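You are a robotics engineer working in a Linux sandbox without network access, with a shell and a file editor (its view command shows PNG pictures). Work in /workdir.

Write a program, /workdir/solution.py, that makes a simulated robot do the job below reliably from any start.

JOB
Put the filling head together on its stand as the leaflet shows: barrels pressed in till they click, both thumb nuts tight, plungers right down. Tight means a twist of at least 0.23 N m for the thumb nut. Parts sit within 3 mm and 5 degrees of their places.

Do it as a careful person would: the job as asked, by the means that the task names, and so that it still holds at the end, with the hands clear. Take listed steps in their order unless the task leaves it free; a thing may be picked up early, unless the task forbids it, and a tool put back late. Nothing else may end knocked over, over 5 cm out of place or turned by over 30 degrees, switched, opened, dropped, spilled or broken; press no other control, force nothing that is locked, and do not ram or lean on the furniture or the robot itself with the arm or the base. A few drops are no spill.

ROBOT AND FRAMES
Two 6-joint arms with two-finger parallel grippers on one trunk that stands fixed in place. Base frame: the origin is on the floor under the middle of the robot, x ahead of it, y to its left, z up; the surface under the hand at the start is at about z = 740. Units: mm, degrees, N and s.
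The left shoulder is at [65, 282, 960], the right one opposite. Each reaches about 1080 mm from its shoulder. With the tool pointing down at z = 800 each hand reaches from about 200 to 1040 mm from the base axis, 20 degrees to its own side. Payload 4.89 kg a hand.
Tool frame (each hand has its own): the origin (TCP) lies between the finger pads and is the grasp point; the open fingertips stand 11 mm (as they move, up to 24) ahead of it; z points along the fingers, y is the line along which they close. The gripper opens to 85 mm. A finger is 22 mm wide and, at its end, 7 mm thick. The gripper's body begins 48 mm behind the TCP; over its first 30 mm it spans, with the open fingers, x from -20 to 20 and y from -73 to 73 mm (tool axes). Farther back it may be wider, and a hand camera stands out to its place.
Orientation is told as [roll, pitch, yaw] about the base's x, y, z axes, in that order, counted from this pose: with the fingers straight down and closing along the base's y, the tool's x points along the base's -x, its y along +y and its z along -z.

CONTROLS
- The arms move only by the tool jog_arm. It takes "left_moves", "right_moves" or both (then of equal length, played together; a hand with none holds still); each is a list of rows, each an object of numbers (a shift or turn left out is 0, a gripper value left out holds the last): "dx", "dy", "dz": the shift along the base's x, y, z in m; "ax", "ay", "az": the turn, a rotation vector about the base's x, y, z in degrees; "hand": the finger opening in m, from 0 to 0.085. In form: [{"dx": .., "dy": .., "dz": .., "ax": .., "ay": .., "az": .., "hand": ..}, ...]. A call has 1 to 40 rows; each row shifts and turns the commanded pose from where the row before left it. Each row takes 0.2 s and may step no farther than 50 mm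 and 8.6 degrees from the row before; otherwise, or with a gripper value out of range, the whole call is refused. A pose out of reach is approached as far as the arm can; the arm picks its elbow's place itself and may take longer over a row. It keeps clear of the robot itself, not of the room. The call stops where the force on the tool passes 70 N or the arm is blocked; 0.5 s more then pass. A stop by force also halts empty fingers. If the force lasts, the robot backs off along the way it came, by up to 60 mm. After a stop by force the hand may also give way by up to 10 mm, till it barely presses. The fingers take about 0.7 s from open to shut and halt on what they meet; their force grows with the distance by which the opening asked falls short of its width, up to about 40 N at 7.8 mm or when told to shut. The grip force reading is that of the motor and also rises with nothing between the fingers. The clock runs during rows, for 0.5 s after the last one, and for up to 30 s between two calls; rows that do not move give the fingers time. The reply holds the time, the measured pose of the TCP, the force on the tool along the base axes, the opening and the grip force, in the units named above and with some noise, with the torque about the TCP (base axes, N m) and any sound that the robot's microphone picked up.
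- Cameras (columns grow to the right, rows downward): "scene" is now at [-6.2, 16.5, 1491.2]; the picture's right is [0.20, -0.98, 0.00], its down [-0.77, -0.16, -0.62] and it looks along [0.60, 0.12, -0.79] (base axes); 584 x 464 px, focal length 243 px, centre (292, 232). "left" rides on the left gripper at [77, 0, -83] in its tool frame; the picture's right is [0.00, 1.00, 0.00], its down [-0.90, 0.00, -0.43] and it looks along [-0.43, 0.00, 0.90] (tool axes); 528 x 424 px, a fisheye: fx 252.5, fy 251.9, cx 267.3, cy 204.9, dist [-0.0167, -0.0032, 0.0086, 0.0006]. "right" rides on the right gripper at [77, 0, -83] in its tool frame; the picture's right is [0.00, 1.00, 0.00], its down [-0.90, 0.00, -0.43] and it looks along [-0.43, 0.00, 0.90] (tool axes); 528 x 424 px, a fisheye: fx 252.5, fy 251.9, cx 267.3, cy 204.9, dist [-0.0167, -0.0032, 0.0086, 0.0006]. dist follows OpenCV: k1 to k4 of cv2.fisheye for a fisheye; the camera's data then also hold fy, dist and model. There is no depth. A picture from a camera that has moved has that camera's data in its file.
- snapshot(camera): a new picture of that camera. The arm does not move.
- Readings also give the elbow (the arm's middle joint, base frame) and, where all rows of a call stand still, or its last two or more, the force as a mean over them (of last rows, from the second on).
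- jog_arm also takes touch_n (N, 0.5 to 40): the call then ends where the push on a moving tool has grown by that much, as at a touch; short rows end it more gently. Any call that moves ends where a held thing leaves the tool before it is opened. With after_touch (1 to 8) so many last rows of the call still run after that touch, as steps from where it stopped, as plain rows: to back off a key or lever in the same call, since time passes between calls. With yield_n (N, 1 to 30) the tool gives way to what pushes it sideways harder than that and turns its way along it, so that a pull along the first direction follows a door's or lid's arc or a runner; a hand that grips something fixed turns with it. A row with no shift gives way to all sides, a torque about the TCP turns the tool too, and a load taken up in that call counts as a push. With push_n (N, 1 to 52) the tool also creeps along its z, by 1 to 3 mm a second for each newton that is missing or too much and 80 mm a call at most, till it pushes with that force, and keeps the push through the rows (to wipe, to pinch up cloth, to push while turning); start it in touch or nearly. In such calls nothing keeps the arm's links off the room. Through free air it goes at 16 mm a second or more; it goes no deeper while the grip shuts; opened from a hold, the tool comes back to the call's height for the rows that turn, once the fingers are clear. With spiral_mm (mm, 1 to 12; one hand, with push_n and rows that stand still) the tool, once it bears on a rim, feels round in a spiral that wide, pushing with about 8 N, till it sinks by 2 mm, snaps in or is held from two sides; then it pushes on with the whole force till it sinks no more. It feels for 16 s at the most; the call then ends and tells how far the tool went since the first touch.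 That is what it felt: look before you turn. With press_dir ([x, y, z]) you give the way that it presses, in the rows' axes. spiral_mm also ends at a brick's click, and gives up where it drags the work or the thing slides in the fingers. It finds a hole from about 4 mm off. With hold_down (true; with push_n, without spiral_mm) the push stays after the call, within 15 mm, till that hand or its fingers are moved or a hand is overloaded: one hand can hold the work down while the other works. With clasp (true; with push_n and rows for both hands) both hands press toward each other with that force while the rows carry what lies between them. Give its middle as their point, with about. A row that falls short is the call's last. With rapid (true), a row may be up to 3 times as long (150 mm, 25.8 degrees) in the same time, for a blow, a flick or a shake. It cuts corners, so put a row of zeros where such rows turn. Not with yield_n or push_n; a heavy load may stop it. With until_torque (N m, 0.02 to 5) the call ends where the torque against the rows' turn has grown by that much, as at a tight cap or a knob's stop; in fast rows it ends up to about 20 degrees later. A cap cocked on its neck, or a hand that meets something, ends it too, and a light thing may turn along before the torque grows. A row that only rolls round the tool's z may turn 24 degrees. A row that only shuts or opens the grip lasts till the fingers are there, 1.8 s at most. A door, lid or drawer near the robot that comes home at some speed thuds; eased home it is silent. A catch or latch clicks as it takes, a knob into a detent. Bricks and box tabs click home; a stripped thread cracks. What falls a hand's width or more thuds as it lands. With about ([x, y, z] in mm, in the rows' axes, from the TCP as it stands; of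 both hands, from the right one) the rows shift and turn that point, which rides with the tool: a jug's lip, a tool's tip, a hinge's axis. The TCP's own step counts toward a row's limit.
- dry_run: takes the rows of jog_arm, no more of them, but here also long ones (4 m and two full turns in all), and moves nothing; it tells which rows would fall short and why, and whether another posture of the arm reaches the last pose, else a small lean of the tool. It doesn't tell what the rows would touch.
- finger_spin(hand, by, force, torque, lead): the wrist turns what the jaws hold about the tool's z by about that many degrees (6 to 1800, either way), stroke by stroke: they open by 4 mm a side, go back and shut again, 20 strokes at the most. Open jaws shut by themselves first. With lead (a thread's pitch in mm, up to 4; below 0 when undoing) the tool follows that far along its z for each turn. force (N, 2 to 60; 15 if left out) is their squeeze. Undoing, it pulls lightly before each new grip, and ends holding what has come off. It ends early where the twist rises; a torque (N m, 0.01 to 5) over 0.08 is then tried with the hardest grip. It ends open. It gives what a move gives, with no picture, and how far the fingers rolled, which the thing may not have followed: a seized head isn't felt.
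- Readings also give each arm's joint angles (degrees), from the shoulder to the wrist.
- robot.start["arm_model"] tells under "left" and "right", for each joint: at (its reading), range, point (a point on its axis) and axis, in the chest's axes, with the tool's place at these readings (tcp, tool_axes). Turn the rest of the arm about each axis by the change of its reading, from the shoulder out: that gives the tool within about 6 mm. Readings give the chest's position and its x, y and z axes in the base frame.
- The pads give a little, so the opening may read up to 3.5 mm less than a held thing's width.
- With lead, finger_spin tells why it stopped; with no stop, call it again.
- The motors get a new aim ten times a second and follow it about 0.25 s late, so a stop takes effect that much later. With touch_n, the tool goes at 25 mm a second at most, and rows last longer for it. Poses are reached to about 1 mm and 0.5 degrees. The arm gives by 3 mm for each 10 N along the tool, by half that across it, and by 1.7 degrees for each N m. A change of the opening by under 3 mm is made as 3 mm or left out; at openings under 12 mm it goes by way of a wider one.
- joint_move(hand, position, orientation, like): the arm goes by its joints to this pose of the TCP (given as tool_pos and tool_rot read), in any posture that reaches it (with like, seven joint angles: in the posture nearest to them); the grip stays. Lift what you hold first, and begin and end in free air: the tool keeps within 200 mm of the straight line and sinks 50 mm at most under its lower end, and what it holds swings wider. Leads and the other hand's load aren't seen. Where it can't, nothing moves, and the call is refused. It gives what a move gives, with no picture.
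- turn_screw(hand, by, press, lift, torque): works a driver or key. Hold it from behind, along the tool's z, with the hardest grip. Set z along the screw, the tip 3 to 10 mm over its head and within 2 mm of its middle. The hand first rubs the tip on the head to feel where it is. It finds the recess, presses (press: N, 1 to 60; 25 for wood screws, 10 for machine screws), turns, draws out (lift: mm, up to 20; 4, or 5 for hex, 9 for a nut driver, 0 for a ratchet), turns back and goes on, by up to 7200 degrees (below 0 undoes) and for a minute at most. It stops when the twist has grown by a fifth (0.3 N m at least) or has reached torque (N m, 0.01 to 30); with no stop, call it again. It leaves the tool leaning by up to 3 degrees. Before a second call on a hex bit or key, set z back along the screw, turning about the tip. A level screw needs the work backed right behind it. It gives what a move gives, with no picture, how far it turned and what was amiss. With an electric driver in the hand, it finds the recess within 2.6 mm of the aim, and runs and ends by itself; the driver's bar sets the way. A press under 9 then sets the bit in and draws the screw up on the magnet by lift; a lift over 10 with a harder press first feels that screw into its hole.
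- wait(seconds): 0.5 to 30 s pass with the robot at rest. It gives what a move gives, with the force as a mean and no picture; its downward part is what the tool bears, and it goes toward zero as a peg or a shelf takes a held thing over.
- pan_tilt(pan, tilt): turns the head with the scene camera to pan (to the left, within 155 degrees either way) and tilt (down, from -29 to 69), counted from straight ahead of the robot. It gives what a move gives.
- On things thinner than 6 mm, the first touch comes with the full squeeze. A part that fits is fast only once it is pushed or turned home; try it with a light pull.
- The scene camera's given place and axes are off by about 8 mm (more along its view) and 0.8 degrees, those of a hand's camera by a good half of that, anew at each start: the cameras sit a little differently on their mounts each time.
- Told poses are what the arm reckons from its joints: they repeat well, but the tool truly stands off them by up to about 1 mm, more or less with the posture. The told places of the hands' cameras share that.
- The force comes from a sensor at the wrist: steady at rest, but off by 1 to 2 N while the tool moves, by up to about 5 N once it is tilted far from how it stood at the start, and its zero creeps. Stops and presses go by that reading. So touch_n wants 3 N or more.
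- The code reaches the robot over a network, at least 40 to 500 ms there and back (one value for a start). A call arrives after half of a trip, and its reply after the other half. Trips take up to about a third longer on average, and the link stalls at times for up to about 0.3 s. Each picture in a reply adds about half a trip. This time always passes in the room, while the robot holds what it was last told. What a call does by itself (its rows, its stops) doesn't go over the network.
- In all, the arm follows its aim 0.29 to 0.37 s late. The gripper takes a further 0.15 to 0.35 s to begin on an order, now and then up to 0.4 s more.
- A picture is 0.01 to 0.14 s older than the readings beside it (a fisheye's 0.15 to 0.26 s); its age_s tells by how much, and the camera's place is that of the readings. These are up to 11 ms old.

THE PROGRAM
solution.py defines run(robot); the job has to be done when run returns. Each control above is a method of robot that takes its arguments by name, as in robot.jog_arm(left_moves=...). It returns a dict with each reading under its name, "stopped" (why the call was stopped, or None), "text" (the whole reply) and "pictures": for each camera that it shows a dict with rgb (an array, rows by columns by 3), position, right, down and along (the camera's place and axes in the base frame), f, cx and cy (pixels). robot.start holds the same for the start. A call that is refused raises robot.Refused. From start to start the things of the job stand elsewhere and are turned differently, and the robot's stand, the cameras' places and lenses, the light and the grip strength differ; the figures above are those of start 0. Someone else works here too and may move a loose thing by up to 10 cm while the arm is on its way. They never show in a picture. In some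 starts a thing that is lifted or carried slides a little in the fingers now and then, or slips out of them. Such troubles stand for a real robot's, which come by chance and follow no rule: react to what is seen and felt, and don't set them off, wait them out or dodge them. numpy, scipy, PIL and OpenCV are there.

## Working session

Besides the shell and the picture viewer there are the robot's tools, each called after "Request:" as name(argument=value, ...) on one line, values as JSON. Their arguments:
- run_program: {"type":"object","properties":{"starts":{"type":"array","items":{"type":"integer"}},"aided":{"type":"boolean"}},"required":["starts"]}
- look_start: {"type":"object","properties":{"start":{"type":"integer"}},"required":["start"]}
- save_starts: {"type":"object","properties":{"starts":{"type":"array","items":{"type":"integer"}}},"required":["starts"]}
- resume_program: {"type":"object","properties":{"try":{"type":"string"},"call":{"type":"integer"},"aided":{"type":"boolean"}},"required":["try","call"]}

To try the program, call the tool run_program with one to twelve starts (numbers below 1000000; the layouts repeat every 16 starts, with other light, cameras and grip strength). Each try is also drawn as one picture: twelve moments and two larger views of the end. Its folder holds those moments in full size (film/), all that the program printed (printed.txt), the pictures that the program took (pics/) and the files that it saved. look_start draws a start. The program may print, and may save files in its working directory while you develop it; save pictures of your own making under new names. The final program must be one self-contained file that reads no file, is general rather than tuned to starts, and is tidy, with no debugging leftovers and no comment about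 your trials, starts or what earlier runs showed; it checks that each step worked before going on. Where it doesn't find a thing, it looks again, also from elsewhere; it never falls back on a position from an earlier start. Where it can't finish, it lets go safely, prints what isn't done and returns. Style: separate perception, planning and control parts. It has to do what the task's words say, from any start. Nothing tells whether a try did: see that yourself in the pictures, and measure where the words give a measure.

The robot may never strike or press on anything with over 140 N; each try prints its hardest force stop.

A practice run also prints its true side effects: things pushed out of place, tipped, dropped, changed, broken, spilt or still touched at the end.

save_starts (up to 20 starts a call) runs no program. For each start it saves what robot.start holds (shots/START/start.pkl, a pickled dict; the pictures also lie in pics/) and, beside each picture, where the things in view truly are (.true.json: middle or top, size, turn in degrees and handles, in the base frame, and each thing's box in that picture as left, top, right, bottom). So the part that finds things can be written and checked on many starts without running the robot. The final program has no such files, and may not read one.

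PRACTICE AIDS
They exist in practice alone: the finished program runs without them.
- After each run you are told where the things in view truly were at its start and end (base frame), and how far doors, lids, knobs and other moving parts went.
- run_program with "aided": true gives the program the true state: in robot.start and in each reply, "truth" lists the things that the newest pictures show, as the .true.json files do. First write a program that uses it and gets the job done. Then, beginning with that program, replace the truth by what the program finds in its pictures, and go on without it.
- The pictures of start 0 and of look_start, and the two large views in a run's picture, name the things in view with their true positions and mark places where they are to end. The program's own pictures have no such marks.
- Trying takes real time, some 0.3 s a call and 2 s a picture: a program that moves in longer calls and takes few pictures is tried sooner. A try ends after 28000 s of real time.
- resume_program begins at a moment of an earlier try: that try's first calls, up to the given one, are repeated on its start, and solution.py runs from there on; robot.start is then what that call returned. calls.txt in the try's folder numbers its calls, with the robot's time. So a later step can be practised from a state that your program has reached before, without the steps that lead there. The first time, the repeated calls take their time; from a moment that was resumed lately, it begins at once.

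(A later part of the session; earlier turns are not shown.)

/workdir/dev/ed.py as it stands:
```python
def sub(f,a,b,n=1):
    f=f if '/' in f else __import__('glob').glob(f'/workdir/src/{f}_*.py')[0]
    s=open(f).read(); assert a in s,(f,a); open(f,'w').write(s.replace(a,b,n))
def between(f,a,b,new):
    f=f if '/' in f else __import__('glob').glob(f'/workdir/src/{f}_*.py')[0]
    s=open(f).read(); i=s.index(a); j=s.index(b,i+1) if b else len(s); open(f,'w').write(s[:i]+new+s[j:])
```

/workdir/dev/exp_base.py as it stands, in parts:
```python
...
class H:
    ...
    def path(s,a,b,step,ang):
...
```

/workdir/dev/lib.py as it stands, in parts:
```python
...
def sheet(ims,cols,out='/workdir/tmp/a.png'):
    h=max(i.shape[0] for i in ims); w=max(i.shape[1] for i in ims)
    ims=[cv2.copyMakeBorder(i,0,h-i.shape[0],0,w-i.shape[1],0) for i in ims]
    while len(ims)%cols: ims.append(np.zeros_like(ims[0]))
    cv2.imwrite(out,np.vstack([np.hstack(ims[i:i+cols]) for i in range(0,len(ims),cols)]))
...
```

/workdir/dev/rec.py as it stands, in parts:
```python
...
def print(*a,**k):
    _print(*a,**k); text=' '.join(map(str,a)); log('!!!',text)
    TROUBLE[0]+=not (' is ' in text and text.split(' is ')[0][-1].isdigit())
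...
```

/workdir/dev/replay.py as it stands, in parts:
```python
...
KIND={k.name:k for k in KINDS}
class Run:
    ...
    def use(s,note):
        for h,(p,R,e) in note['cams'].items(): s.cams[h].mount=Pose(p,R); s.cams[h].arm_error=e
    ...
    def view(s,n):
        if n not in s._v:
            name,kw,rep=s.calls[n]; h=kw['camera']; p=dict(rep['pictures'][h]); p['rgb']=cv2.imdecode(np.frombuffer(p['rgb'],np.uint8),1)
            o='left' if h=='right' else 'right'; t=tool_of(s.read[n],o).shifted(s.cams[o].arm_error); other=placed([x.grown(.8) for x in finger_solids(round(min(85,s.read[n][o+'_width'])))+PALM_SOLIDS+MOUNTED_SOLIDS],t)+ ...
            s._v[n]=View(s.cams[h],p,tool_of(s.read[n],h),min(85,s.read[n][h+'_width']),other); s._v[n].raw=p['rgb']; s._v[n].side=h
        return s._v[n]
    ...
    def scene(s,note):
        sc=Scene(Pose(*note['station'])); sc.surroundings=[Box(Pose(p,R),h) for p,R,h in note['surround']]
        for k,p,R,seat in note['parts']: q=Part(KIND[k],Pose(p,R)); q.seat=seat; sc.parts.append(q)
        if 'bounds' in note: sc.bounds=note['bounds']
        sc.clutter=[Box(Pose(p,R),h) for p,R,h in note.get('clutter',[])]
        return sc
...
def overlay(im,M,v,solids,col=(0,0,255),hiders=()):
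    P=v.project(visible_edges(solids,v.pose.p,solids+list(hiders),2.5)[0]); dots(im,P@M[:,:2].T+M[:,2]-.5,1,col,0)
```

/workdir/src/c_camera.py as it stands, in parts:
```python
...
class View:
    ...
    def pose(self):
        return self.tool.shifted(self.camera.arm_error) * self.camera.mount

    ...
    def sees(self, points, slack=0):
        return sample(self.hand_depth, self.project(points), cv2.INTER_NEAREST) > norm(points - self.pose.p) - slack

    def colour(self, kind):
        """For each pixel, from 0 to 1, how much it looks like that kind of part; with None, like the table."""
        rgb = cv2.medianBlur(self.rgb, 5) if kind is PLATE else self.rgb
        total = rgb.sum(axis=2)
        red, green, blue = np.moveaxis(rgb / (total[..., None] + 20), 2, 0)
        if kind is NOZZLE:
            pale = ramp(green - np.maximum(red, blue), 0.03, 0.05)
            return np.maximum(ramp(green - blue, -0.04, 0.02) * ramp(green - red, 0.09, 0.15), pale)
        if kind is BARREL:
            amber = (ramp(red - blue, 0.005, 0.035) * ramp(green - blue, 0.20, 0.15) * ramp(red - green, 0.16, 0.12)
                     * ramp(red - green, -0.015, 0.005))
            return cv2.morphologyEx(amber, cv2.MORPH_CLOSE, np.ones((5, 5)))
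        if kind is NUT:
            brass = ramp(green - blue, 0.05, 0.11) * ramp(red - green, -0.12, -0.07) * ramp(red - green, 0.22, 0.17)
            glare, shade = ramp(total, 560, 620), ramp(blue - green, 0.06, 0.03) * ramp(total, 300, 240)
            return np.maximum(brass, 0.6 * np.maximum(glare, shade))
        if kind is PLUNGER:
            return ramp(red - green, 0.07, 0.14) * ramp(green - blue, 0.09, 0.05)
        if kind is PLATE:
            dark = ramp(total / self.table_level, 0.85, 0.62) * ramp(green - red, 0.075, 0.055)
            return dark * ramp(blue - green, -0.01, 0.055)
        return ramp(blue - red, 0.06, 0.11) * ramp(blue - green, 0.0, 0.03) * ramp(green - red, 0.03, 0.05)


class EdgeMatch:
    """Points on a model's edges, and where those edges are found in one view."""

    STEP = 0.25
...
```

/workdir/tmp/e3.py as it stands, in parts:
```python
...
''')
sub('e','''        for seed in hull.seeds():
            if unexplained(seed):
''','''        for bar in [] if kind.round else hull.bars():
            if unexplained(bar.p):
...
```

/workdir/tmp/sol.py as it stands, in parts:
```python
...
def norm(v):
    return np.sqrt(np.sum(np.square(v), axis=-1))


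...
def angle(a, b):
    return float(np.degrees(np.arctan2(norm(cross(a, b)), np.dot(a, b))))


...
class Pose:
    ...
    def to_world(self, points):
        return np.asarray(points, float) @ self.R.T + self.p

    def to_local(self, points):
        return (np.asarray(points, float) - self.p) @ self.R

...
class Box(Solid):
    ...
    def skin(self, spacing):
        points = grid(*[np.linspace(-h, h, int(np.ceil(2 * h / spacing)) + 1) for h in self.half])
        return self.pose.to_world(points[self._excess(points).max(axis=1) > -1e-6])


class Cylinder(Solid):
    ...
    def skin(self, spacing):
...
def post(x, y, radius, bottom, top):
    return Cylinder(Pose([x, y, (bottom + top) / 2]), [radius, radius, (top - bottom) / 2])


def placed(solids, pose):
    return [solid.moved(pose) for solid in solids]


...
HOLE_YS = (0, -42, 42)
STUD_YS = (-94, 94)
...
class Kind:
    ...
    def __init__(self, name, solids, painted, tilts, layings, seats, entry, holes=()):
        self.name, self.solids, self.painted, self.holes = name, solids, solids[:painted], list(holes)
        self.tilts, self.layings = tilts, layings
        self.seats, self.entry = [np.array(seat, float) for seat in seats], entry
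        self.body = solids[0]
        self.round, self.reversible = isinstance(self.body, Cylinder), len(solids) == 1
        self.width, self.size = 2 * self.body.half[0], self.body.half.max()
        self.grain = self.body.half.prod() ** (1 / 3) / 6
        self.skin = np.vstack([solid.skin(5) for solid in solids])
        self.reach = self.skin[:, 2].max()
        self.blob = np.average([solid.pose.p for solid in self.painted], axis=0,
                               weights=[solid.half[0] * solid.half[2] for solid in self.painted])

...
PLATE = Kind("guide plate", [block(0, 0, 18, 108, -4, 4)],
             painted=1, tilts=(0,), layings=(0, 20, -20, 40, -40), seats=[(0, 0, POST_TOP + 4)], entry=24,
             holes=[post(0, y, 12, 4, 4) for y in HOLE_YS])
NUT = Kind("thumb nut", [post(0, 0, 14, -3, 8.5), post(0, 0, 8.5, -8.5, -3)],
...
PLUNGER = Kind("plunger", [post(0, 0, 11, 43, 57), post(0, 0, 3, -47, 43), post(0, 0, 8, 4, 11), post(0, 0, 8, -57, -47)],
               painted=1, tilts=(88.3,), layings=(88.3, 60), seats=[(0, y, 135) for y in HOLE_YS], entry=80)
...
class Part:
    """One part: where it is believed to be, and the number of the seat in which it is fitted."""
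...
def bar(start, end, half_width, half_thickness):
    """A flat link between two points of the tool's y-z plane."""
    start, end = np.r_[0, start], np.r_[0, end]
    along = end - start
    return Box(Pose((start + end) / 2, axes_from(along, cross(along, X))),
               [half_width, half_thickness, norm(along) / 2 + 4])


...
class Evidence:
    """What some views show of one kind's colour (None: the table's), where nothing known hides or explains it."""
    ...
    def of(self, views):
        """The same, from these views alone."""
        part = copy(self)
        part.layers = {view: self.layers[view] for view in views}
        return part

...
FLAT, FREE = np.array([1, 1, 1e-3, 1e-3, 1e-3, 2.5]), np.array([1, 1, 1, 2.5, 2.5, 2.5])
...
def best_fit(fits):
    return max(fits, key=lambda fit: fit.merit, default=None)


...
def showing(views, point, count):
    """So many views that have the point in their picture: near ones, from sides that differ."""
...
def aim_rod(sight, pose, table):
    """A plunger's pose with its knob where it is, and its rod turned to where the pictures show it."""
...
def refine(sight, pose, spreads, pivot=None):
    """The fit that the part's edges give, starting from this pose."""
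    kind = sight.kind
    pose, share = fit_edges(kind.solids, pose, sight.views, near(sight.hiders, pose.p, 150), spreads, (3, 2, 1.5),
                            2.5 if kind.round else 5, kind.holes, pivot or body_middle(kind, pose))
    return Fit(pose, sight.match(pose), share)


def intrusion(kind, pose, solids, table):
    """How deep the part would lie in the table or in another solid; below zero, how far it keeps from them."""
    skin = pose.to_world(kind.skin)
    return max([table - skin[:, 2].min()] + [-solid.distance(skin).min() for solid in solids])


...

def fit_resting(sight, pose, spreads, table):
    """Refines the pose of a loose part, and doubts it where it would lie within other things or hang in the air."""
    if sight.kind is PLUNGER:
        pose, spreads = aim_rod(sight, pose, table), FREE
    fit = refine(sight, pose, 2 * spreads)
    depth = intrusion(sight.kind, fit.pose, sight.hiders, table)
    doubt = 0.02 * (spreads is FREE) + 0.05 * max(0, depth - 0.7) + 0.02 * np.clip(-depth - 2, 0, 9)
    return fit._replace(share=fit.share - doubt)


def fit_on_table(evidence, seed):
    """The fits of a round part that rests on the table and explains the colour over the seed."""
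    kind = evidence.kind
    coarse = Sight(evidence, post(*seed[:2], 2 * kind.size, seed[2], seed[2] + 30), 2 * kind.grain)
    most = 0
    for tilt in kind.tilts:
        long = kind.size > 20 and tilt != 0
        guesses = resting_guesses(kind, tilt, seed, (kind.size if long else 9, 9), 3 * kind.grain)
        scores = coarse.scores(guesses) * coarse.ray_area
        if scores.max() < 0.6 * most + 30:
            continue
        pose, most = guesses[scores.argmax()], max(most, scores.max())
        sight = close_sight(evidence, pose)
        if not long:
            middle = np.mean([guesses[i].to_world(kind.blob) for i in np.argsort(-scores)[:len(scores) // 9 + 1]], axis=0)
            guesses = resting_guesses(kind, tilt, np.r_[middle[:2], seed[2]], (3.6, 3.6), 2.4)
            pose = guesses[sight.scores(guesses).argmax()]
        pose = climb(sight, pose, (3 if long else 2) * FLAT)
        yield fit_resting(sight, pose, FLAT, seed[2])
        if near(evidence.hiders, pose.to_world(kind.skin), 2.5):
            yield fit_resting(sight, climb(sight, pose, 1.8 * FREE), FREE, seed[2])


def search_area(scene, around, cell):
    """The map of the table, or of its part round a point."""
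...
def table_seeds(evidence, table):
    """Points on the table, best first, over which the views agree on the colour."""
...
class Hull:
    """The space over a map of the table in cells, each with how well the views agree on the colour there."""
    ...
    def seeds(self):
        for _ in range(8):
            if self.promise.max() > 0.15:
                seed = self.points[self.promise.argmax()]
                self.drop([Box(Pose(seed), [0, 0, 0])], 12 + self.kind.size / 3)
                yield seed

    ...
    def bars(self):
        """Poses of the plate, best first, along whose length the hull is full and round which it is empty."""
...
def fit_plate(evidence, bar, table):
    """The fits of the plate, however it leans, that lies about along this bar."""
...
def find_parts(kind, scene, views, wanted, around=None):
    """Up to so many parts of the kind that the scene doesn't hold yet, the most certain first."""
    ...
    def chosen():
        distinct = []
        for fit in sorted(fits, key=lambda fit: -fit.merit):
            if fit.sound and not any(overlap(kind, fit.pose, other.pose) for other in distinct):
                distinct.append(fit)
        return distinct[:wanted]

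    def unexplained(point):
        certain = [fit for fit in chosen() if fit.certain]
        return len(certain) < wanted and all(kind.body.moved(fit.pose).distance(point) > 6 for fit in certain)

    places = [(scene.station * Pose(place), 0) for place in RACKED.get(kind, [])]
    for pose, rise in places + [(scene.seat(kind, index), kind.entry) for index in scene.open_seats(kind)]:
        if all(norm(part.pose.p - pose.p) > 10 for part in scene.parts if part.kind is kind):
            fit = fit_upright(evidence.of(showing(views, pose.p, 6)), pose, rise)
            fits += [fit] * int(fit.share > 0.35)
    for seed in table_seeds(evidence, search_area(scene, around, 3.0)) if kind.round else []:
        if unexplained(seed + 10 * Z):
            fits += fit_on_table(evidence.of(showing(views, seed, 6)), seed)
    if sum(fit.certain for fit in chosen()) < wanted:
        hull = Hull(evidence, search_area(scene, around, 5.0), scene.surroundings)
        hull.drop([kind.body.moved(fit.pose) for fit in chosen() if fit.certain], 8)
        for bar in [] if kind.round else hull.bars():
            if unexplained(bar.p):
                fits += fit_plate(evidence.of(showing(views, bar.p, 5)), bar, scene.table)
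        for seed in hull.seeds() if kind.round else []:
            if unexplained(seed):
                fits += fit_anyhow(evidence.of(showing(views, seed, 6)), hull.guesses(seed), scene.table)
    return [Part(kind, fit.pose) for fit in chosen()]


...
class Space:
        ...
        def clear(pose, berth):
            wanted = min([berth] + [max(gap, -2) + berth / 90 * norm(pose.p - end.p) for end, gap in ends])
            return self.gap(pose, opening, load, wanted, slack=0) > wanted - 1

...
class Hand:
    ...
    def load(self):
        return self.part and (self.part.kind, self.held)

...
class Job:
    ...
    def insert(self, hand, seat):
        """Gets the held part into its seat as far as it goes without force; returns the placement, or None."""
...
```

```bash
cd /workdir; cat > tmp/q6.py <<'E'
import sys; sys.path.insert(0,'dev')
from replay import *
C=pickle.load(open('tmp/cases.pkl','rb')); ims=[]; FITS=[]
_fr=sol.fit_resting
def fr(*a): f=_fr(*a); FITS.append(f); return f
sol.fit_resting=fr
_fp=sol.fit_plate
def fp(e,bar,t): print('bar',sc.station.to_local(bar.p).round(),bar.R[:,1]); return _fp(e,bar,t)
sol.fit_plate=fp
for i in map(int,sys.argv[1:]):
    c=C[i]; r=Run(c['run']); r.use(c['note']); sc=r.scene(c['note']); kind=KIND[c['kind']]; V=[r.view(n) for n in c['snaps']]; FITS.clear()
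    find_parts(kind,sc,V,1,np.array([v.pose.p+230*v.pose.axis for v in V]).mean(0))
    for f in FITS: print(sc.station.to_local(f.pose.p).round(),f.pose.R[:,1],round(angle(f.pose.axis,Z)),round(f.match,2),round(f.share,2))
    E=Evidence(kind,V,sc); f=best_fit(FITS)
    for v in V[:3]:
        im=cv2.addWeighted(v.raw[:,:,::-1].copy(),.5,np.dstack([(E.layers[v][...,0]+1)*127]*3).astype(np.uint8),.5,0); overlay(im,np.float32([[1,0,0],[0,1,0]]),v,placed(kind.solids+kind.holes,f.pose)); ims.append(im)
sheet(ims,3)
E
OMP_NUM_THREADS=1 python3 tmp/q6.py 51 77
```

```text
bar [-44.  -6.  89.] [-0.3   0.39 -0.87]
bar [-20.   2.  95.] [ 0.42 -0.42  0.81]
bar [-45.  60. 103.] [-0.12 -0.54 -0.83]
bar [-21. -29. 144.] [ 0.37 -0.7   0.61]
bar [-10. -24. 134.] [-0.25  0.55 -0.8 ]
bar [-43.  77. 101.] [0.04 0.37 0.93]
[-32.  -5.  92.] [-0.32  0.43 -0.84] 120 0.72 0.08
[-32.  -5.  93.] [-0.35  0.45 -0.82] 119 0.68 -0.09
[-32.  -5.  93.] [-0.35  0.45 -0.82] 123 0.74 0.03
[-29.  -6.  91.] [ 0.35 -0.44  0.82] 124 0.77 0.15
[-29.  -6.  91.] [ 0.35 -0.44  0.82] 124 0.77 0.15
[-29.  -6.  91.] [ 0.35 -0.44  0.82] 124 0.77 0.15
[-31. -21. 117.] [ 0.35 -0.6   0.72] 68 0.65 0.16
[-29. -22. 117.] [ 0.35 -0.62  0.71] 65 0.63 0.03
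[-31. -21. 117.] [ 0.35 -0.61  0.71] 76 0.64 0.26
[-22. -13. 109.] [-0.35  0.45 -0.82] 59 0.71 -0.08
[-22. -13. 109.] [-0.35  0.45 -0.82] 58 0.71 -0.09
[-22. -11. 111.] [-0.35  0.45 -0.82] 61 0.69 0.04
bar [-188.   30.   84.] [-0.5  -0.57  0.65]
bar [-195.   14.   82.] [ 0.49  0.41 -0.77]
bar [-214.    3.  120.] [ 0.51  0.17 -0.85]
bar [-192.    0.   73.] [ 0.53  0.53 -0.67]
bar [-182.   -1.   58.] [-0.34 -0.9   0.28]
bar [-204.    2.   89.] [-0.45 -0.7   0.55]
[-175.   38.   65.] [-0.45 -0.67  0.59] 92 0.65 -0.29
[-174.   39.   66.] [-0.44 -0.67  0.6 ] 85 0.62 -0.25
[-175.   38.   65.] [-0.45 -0.66  0.6 ] 102 0.71 -0.34
[-174.   26.   64.] [ 0.55  0.42 -0.72] 78 0.65 -0.88
[-172.   25.   64.] [ 0.56  0.39 -0.74] 74 0.59 -0.96
[-174.   26.   64.] [ 0.54  0.42 -0.73] 81 0.6 -0.93
[-183.  -15.   67.] [-0.33 -0.9   0.28] 151 0.65 0.43
[-184.  -15.   67.] [-0.34 -0.9   0.27] 143 0.31 -0.03
[-184.  -15.   67.] [-0.31 -0.91  0.27] 159 0.42 0.27
[-193.    3.   84.] [-0.43 -0.73  0.53] 112 0.63 0.32
[-192.    4.   84.] [-0.42 -0.72  0.55] 99 0.57 0.35
[-191.    0.   82.] [-0.42 -0.76  0.5 ] 124 0.39 0.48
```

View /workdir/tmp/a.png

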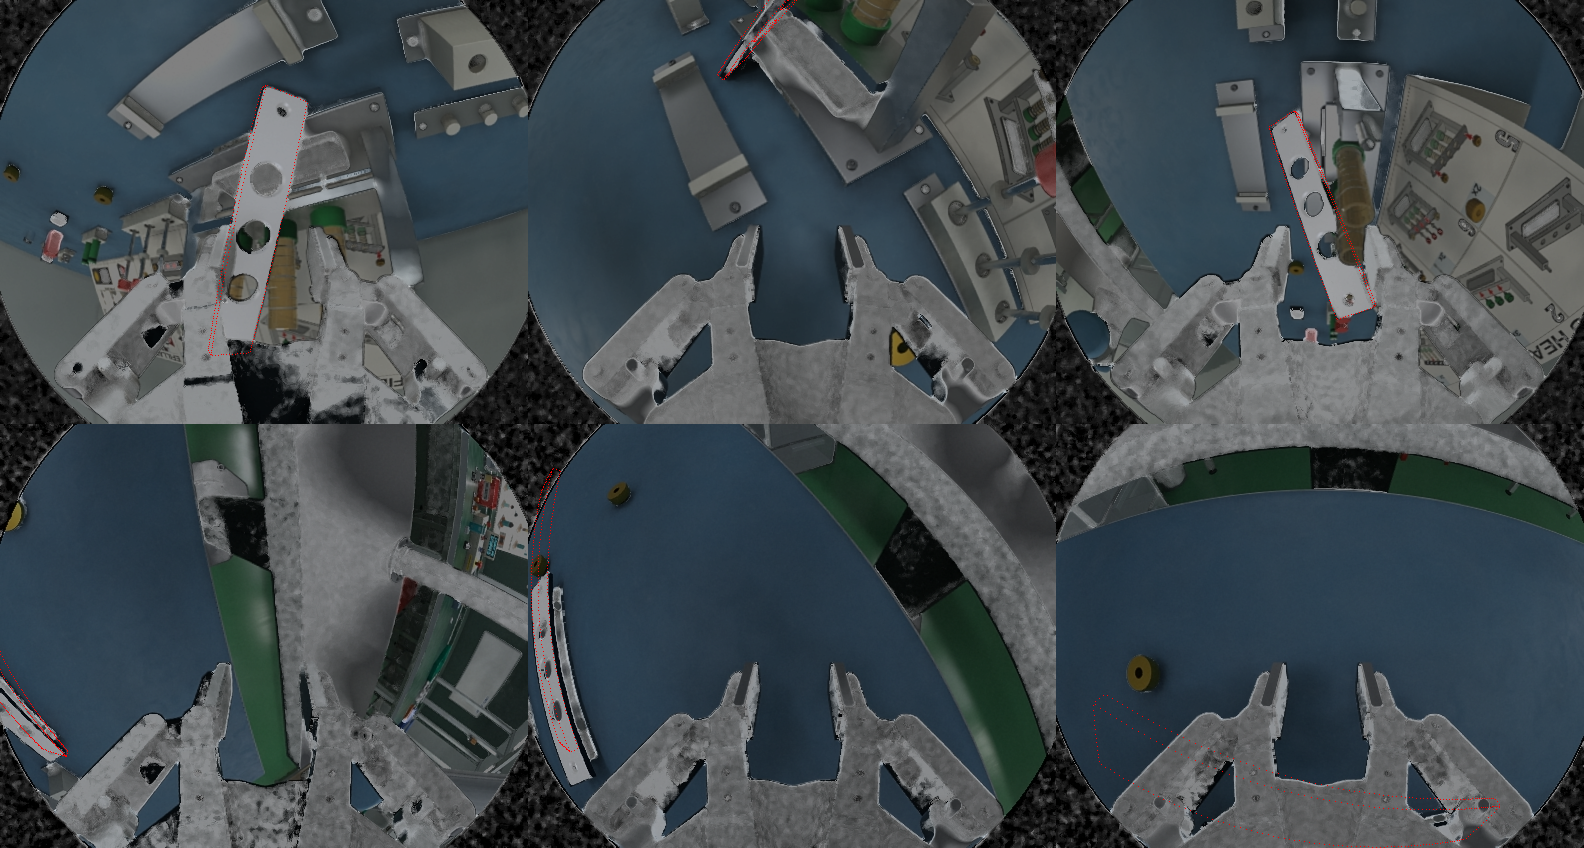

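```bash
cd /workdir; cat > tmp/e4.py <<'E'
from ed import *
between('e','def fit_resting(','def fit_on_table','''def fit_resting(sight, pose, spreads, table):
    """Refines the pose of a loose part.

    It is doubted where it would lie within other things or hang in the air, and where too few views tell its depth.
    """
    if sight.kind is PLUNGER:
        pose, spreads = aim_rod(sight, pose, table), FREE
    fit = refine(sight, pose, 2 * spreads)
    depth = intrusion(sight.kind, fit.pose, sight.hiders, table)
    doubt = 0.05 * np.clip(depth - 0.7, 0, 5) + 0.02 * np.clip(-depth - 2, 0, 9)
    if spreads is FREE:
        seen = sum(view.sees(fit.pose.to_world(sight.kind.skin)).mean() for view in sight.views)
        doubt += 0.02 + 0.5 * max(0, 1.6 - seen)
    return fit._replace(share=fit.share - doubt)


''')
sub('e','''    if sum(fit.certain for fit in chosen()) < wanted:
''','''    if kind is PLATE or sum(fit.certain for fit in chosen()) < wanted:
''')
sub('e','''        for bar in [] if kind.round else hull.bars():
            if unexplained(bar.p):
                fits += fit_plate(evidence.of(showing(views, bar.p, 5)), bar, scene.table)
        for seed in hull.seeds() if kind.round else []:
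            if unexplained(seed):
''','''        for seed in hull.seeds():
            if unexplained(seed):
''')
sub('e','''    if kind is PLATE or sum(fit.certain for fit in chosen()) < wanted:
''','''    if sum(fit.certain for fit in chosen()) < wanted:
''')
sub('e','''    for seed in table_seeds(evidence, search_area(scene, around, 3.0)) if kind.round else []:
''','''    if kind is PLATE:
        for bar in Hull(evidence, search_area(scene, around, 5.0), scene.surroundings).bars():
            found = list(fit_plate(evidence.of(showing(views, bar.p, 5)), bar, scene.table))
            fits += found
            if any(fit.certain for fit in found):
                break
        return [Part(kind, fit.pose) for fit in chosen()]
    for seed in table_seeds(evidence, search_area(scene, around, 3.0)):
''')
sub('b','''        self.skin = np.vstack([solid.skin(5) for solid in solids])
''','''        skin = np.vstack([solid.skin(5) for solid in solids])
        self.skin = skin[[all(norm((point - hole.pose.p)[:2]) > hole.half[0] for hole in holes) for point in skin]]
''')
sub('b','''holes=[post(0, y, 12, 4, 4) for y in HOLE_YS])''','''holes=[post(0, y, 12, z, z) for y in HOLE_YS for z in (-4, 4)] + [post(0, y, 4.6, z, z) for y in STUD_YS for z in (-4, 4)])''')
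E
PYTHONPATH=dev python3 tmp/e4.py
export OMP_NUM_THREADS=1; (timeout 560 python3 dev/t_cases.py all 0 2 > tmp/g0.txt 2>&1 & timeout 560 python3 dev/t_cases.py all 1 2 > tmp/g1.txt 2>&1; wait); cat tmp/g0.txt tmp/g1.txt | sort -n | grep -E 'guide|BAD|MISS|Err' | cut -c1-150
```

```text
18 barrel 3v 2s MISSED err0.9 tilt90/90 m0.82 s0.62 
19 barrel 3v 2s MISSED err0.6 tilt90/90 m0.81 s0.58 
20 barrel 3v 1s MISSED err0.5 tilt90/90 m0.82 s0.51 
21 guide plate 22v 8s  err0.5 tilt1/0 
30 guide plate 22v 9s  err0.8 tilt1/0 m0.81 s0.61 
39 guide plate 22v 8s  err0.7 tilt1/0 m0.82 s0.59 
51 guide plate 3v 4s MISSED  | false m0.64 s0.11 [-31. -21. 117.]
52 guide plate 3v 6s  err1.5 tilt33/32 m0.77 s0.47 | false m0.66 s-0.05 [-106. -108.   23.]
53 guide plate 17v 15s  err0.7 tilt32/32 m0.79 s0.40 | false m0.59 s-0.03 [-59. -26.   4.]
54 guide plate 20v 11s  err0.8 tilt33/32 m0.82 s0.46 
57 guide plate 3v 0s MISSED  
58 guide plate 17v 16s  err0.8 tilt33/32 m0.81 s0.42 | false m0.61 s-0.05 [-48. -15.   4.]
59 guide plate 20v 16s  err1.0 tilt32/32 m0.82 s0.41 
62 guide plate 3v 2s MISSED  | false m0.40 s0.11 [ 20. -22.  21.]
63 guide plate 3v 2s MISSED  | false m0.44 s0.10 [-8. 11. 26.]
64 guide plate 17v 17s  err0.9 tilt32/32 m0.82 s0.43 | false m0.62 s-0.05 [-53. -20.   4.]
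68 nozzle 3v 1s MISSED  
73 guide plate 3v 2s  err0.8 tilt1/0 
74 guide plate 3v 2s  err0.3 tilt0/0 m0.75 s0.54 
75 guide plate 3v 3s  BAD err4.7 tilt1/0 | false m0.73 s0.23 [-134.   17.   30.]
76 guide plate 3v 4s MISSED  | false m0.57 s-0.09 [-423.   -0.   93.]
77 guide plate 3v 1s MISSED  | false m0.65 s-0.24 [-183.  -15.   67.]
78 guide plate 17v 8s  err0.2 tilt2/0 m0.82 s0.55 
79 guide plate 22v 13s  err0.2 tilt1/0 m0.81 s0.56 
82 guide plate 3v 2s  err1.2 tilt0/0 m0.77 s0.53 
83 guide plate 17v 8s  err1.2 tilt0/0 m0.78 s0.54 
84 guide plate 3v 0s MISSED  
85 guide plate 3v 1s MISSED  
86 guide plate 17v 8s  err1.3 tilt0/0 m0.76 s0.65 
87 guide plate 3v 2s  err0.6 tilt0/0 m0.81 s0.57 
88 guide plate 3v 2s  err0.4 tilt0/0 m0.78 s0.55 
89 guide plate 22v 9s  err1.0 tilt0/0 m0.82 s0.59 
92 guide plate 3v 2s  err0.6 tilt0/0 m0.79 s0.58 
93 guide plate 3v 2s  err0.8 tilt0/0 m0.78 s0.56 
94 guide plate 3v 2s  err0.5 tilt0/0 m0.76 s0.61 
95 guide plate 3v 5s  err0.6 tilt0/0 m0.77 s0.48 | false m0.53 s-0.13 [-260.  208.   70.]
```

```bash
cd /workdir && ls && wc -l src/*
```

```text
dev
log.txt
pics
runs
shots
solution.py
src
start0
tmp
   249 src/a_math.py
   169 src/b_models.py
   208 src/c_camera.py
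   185 src/d_station.py
   376 src/e_parts.py
    94 src/k_arm.py
   158 src/l_space.py
   348 src/m_grips.py
   142 src/n_hand.py
   422 src/o_job.py
  2351 total
```

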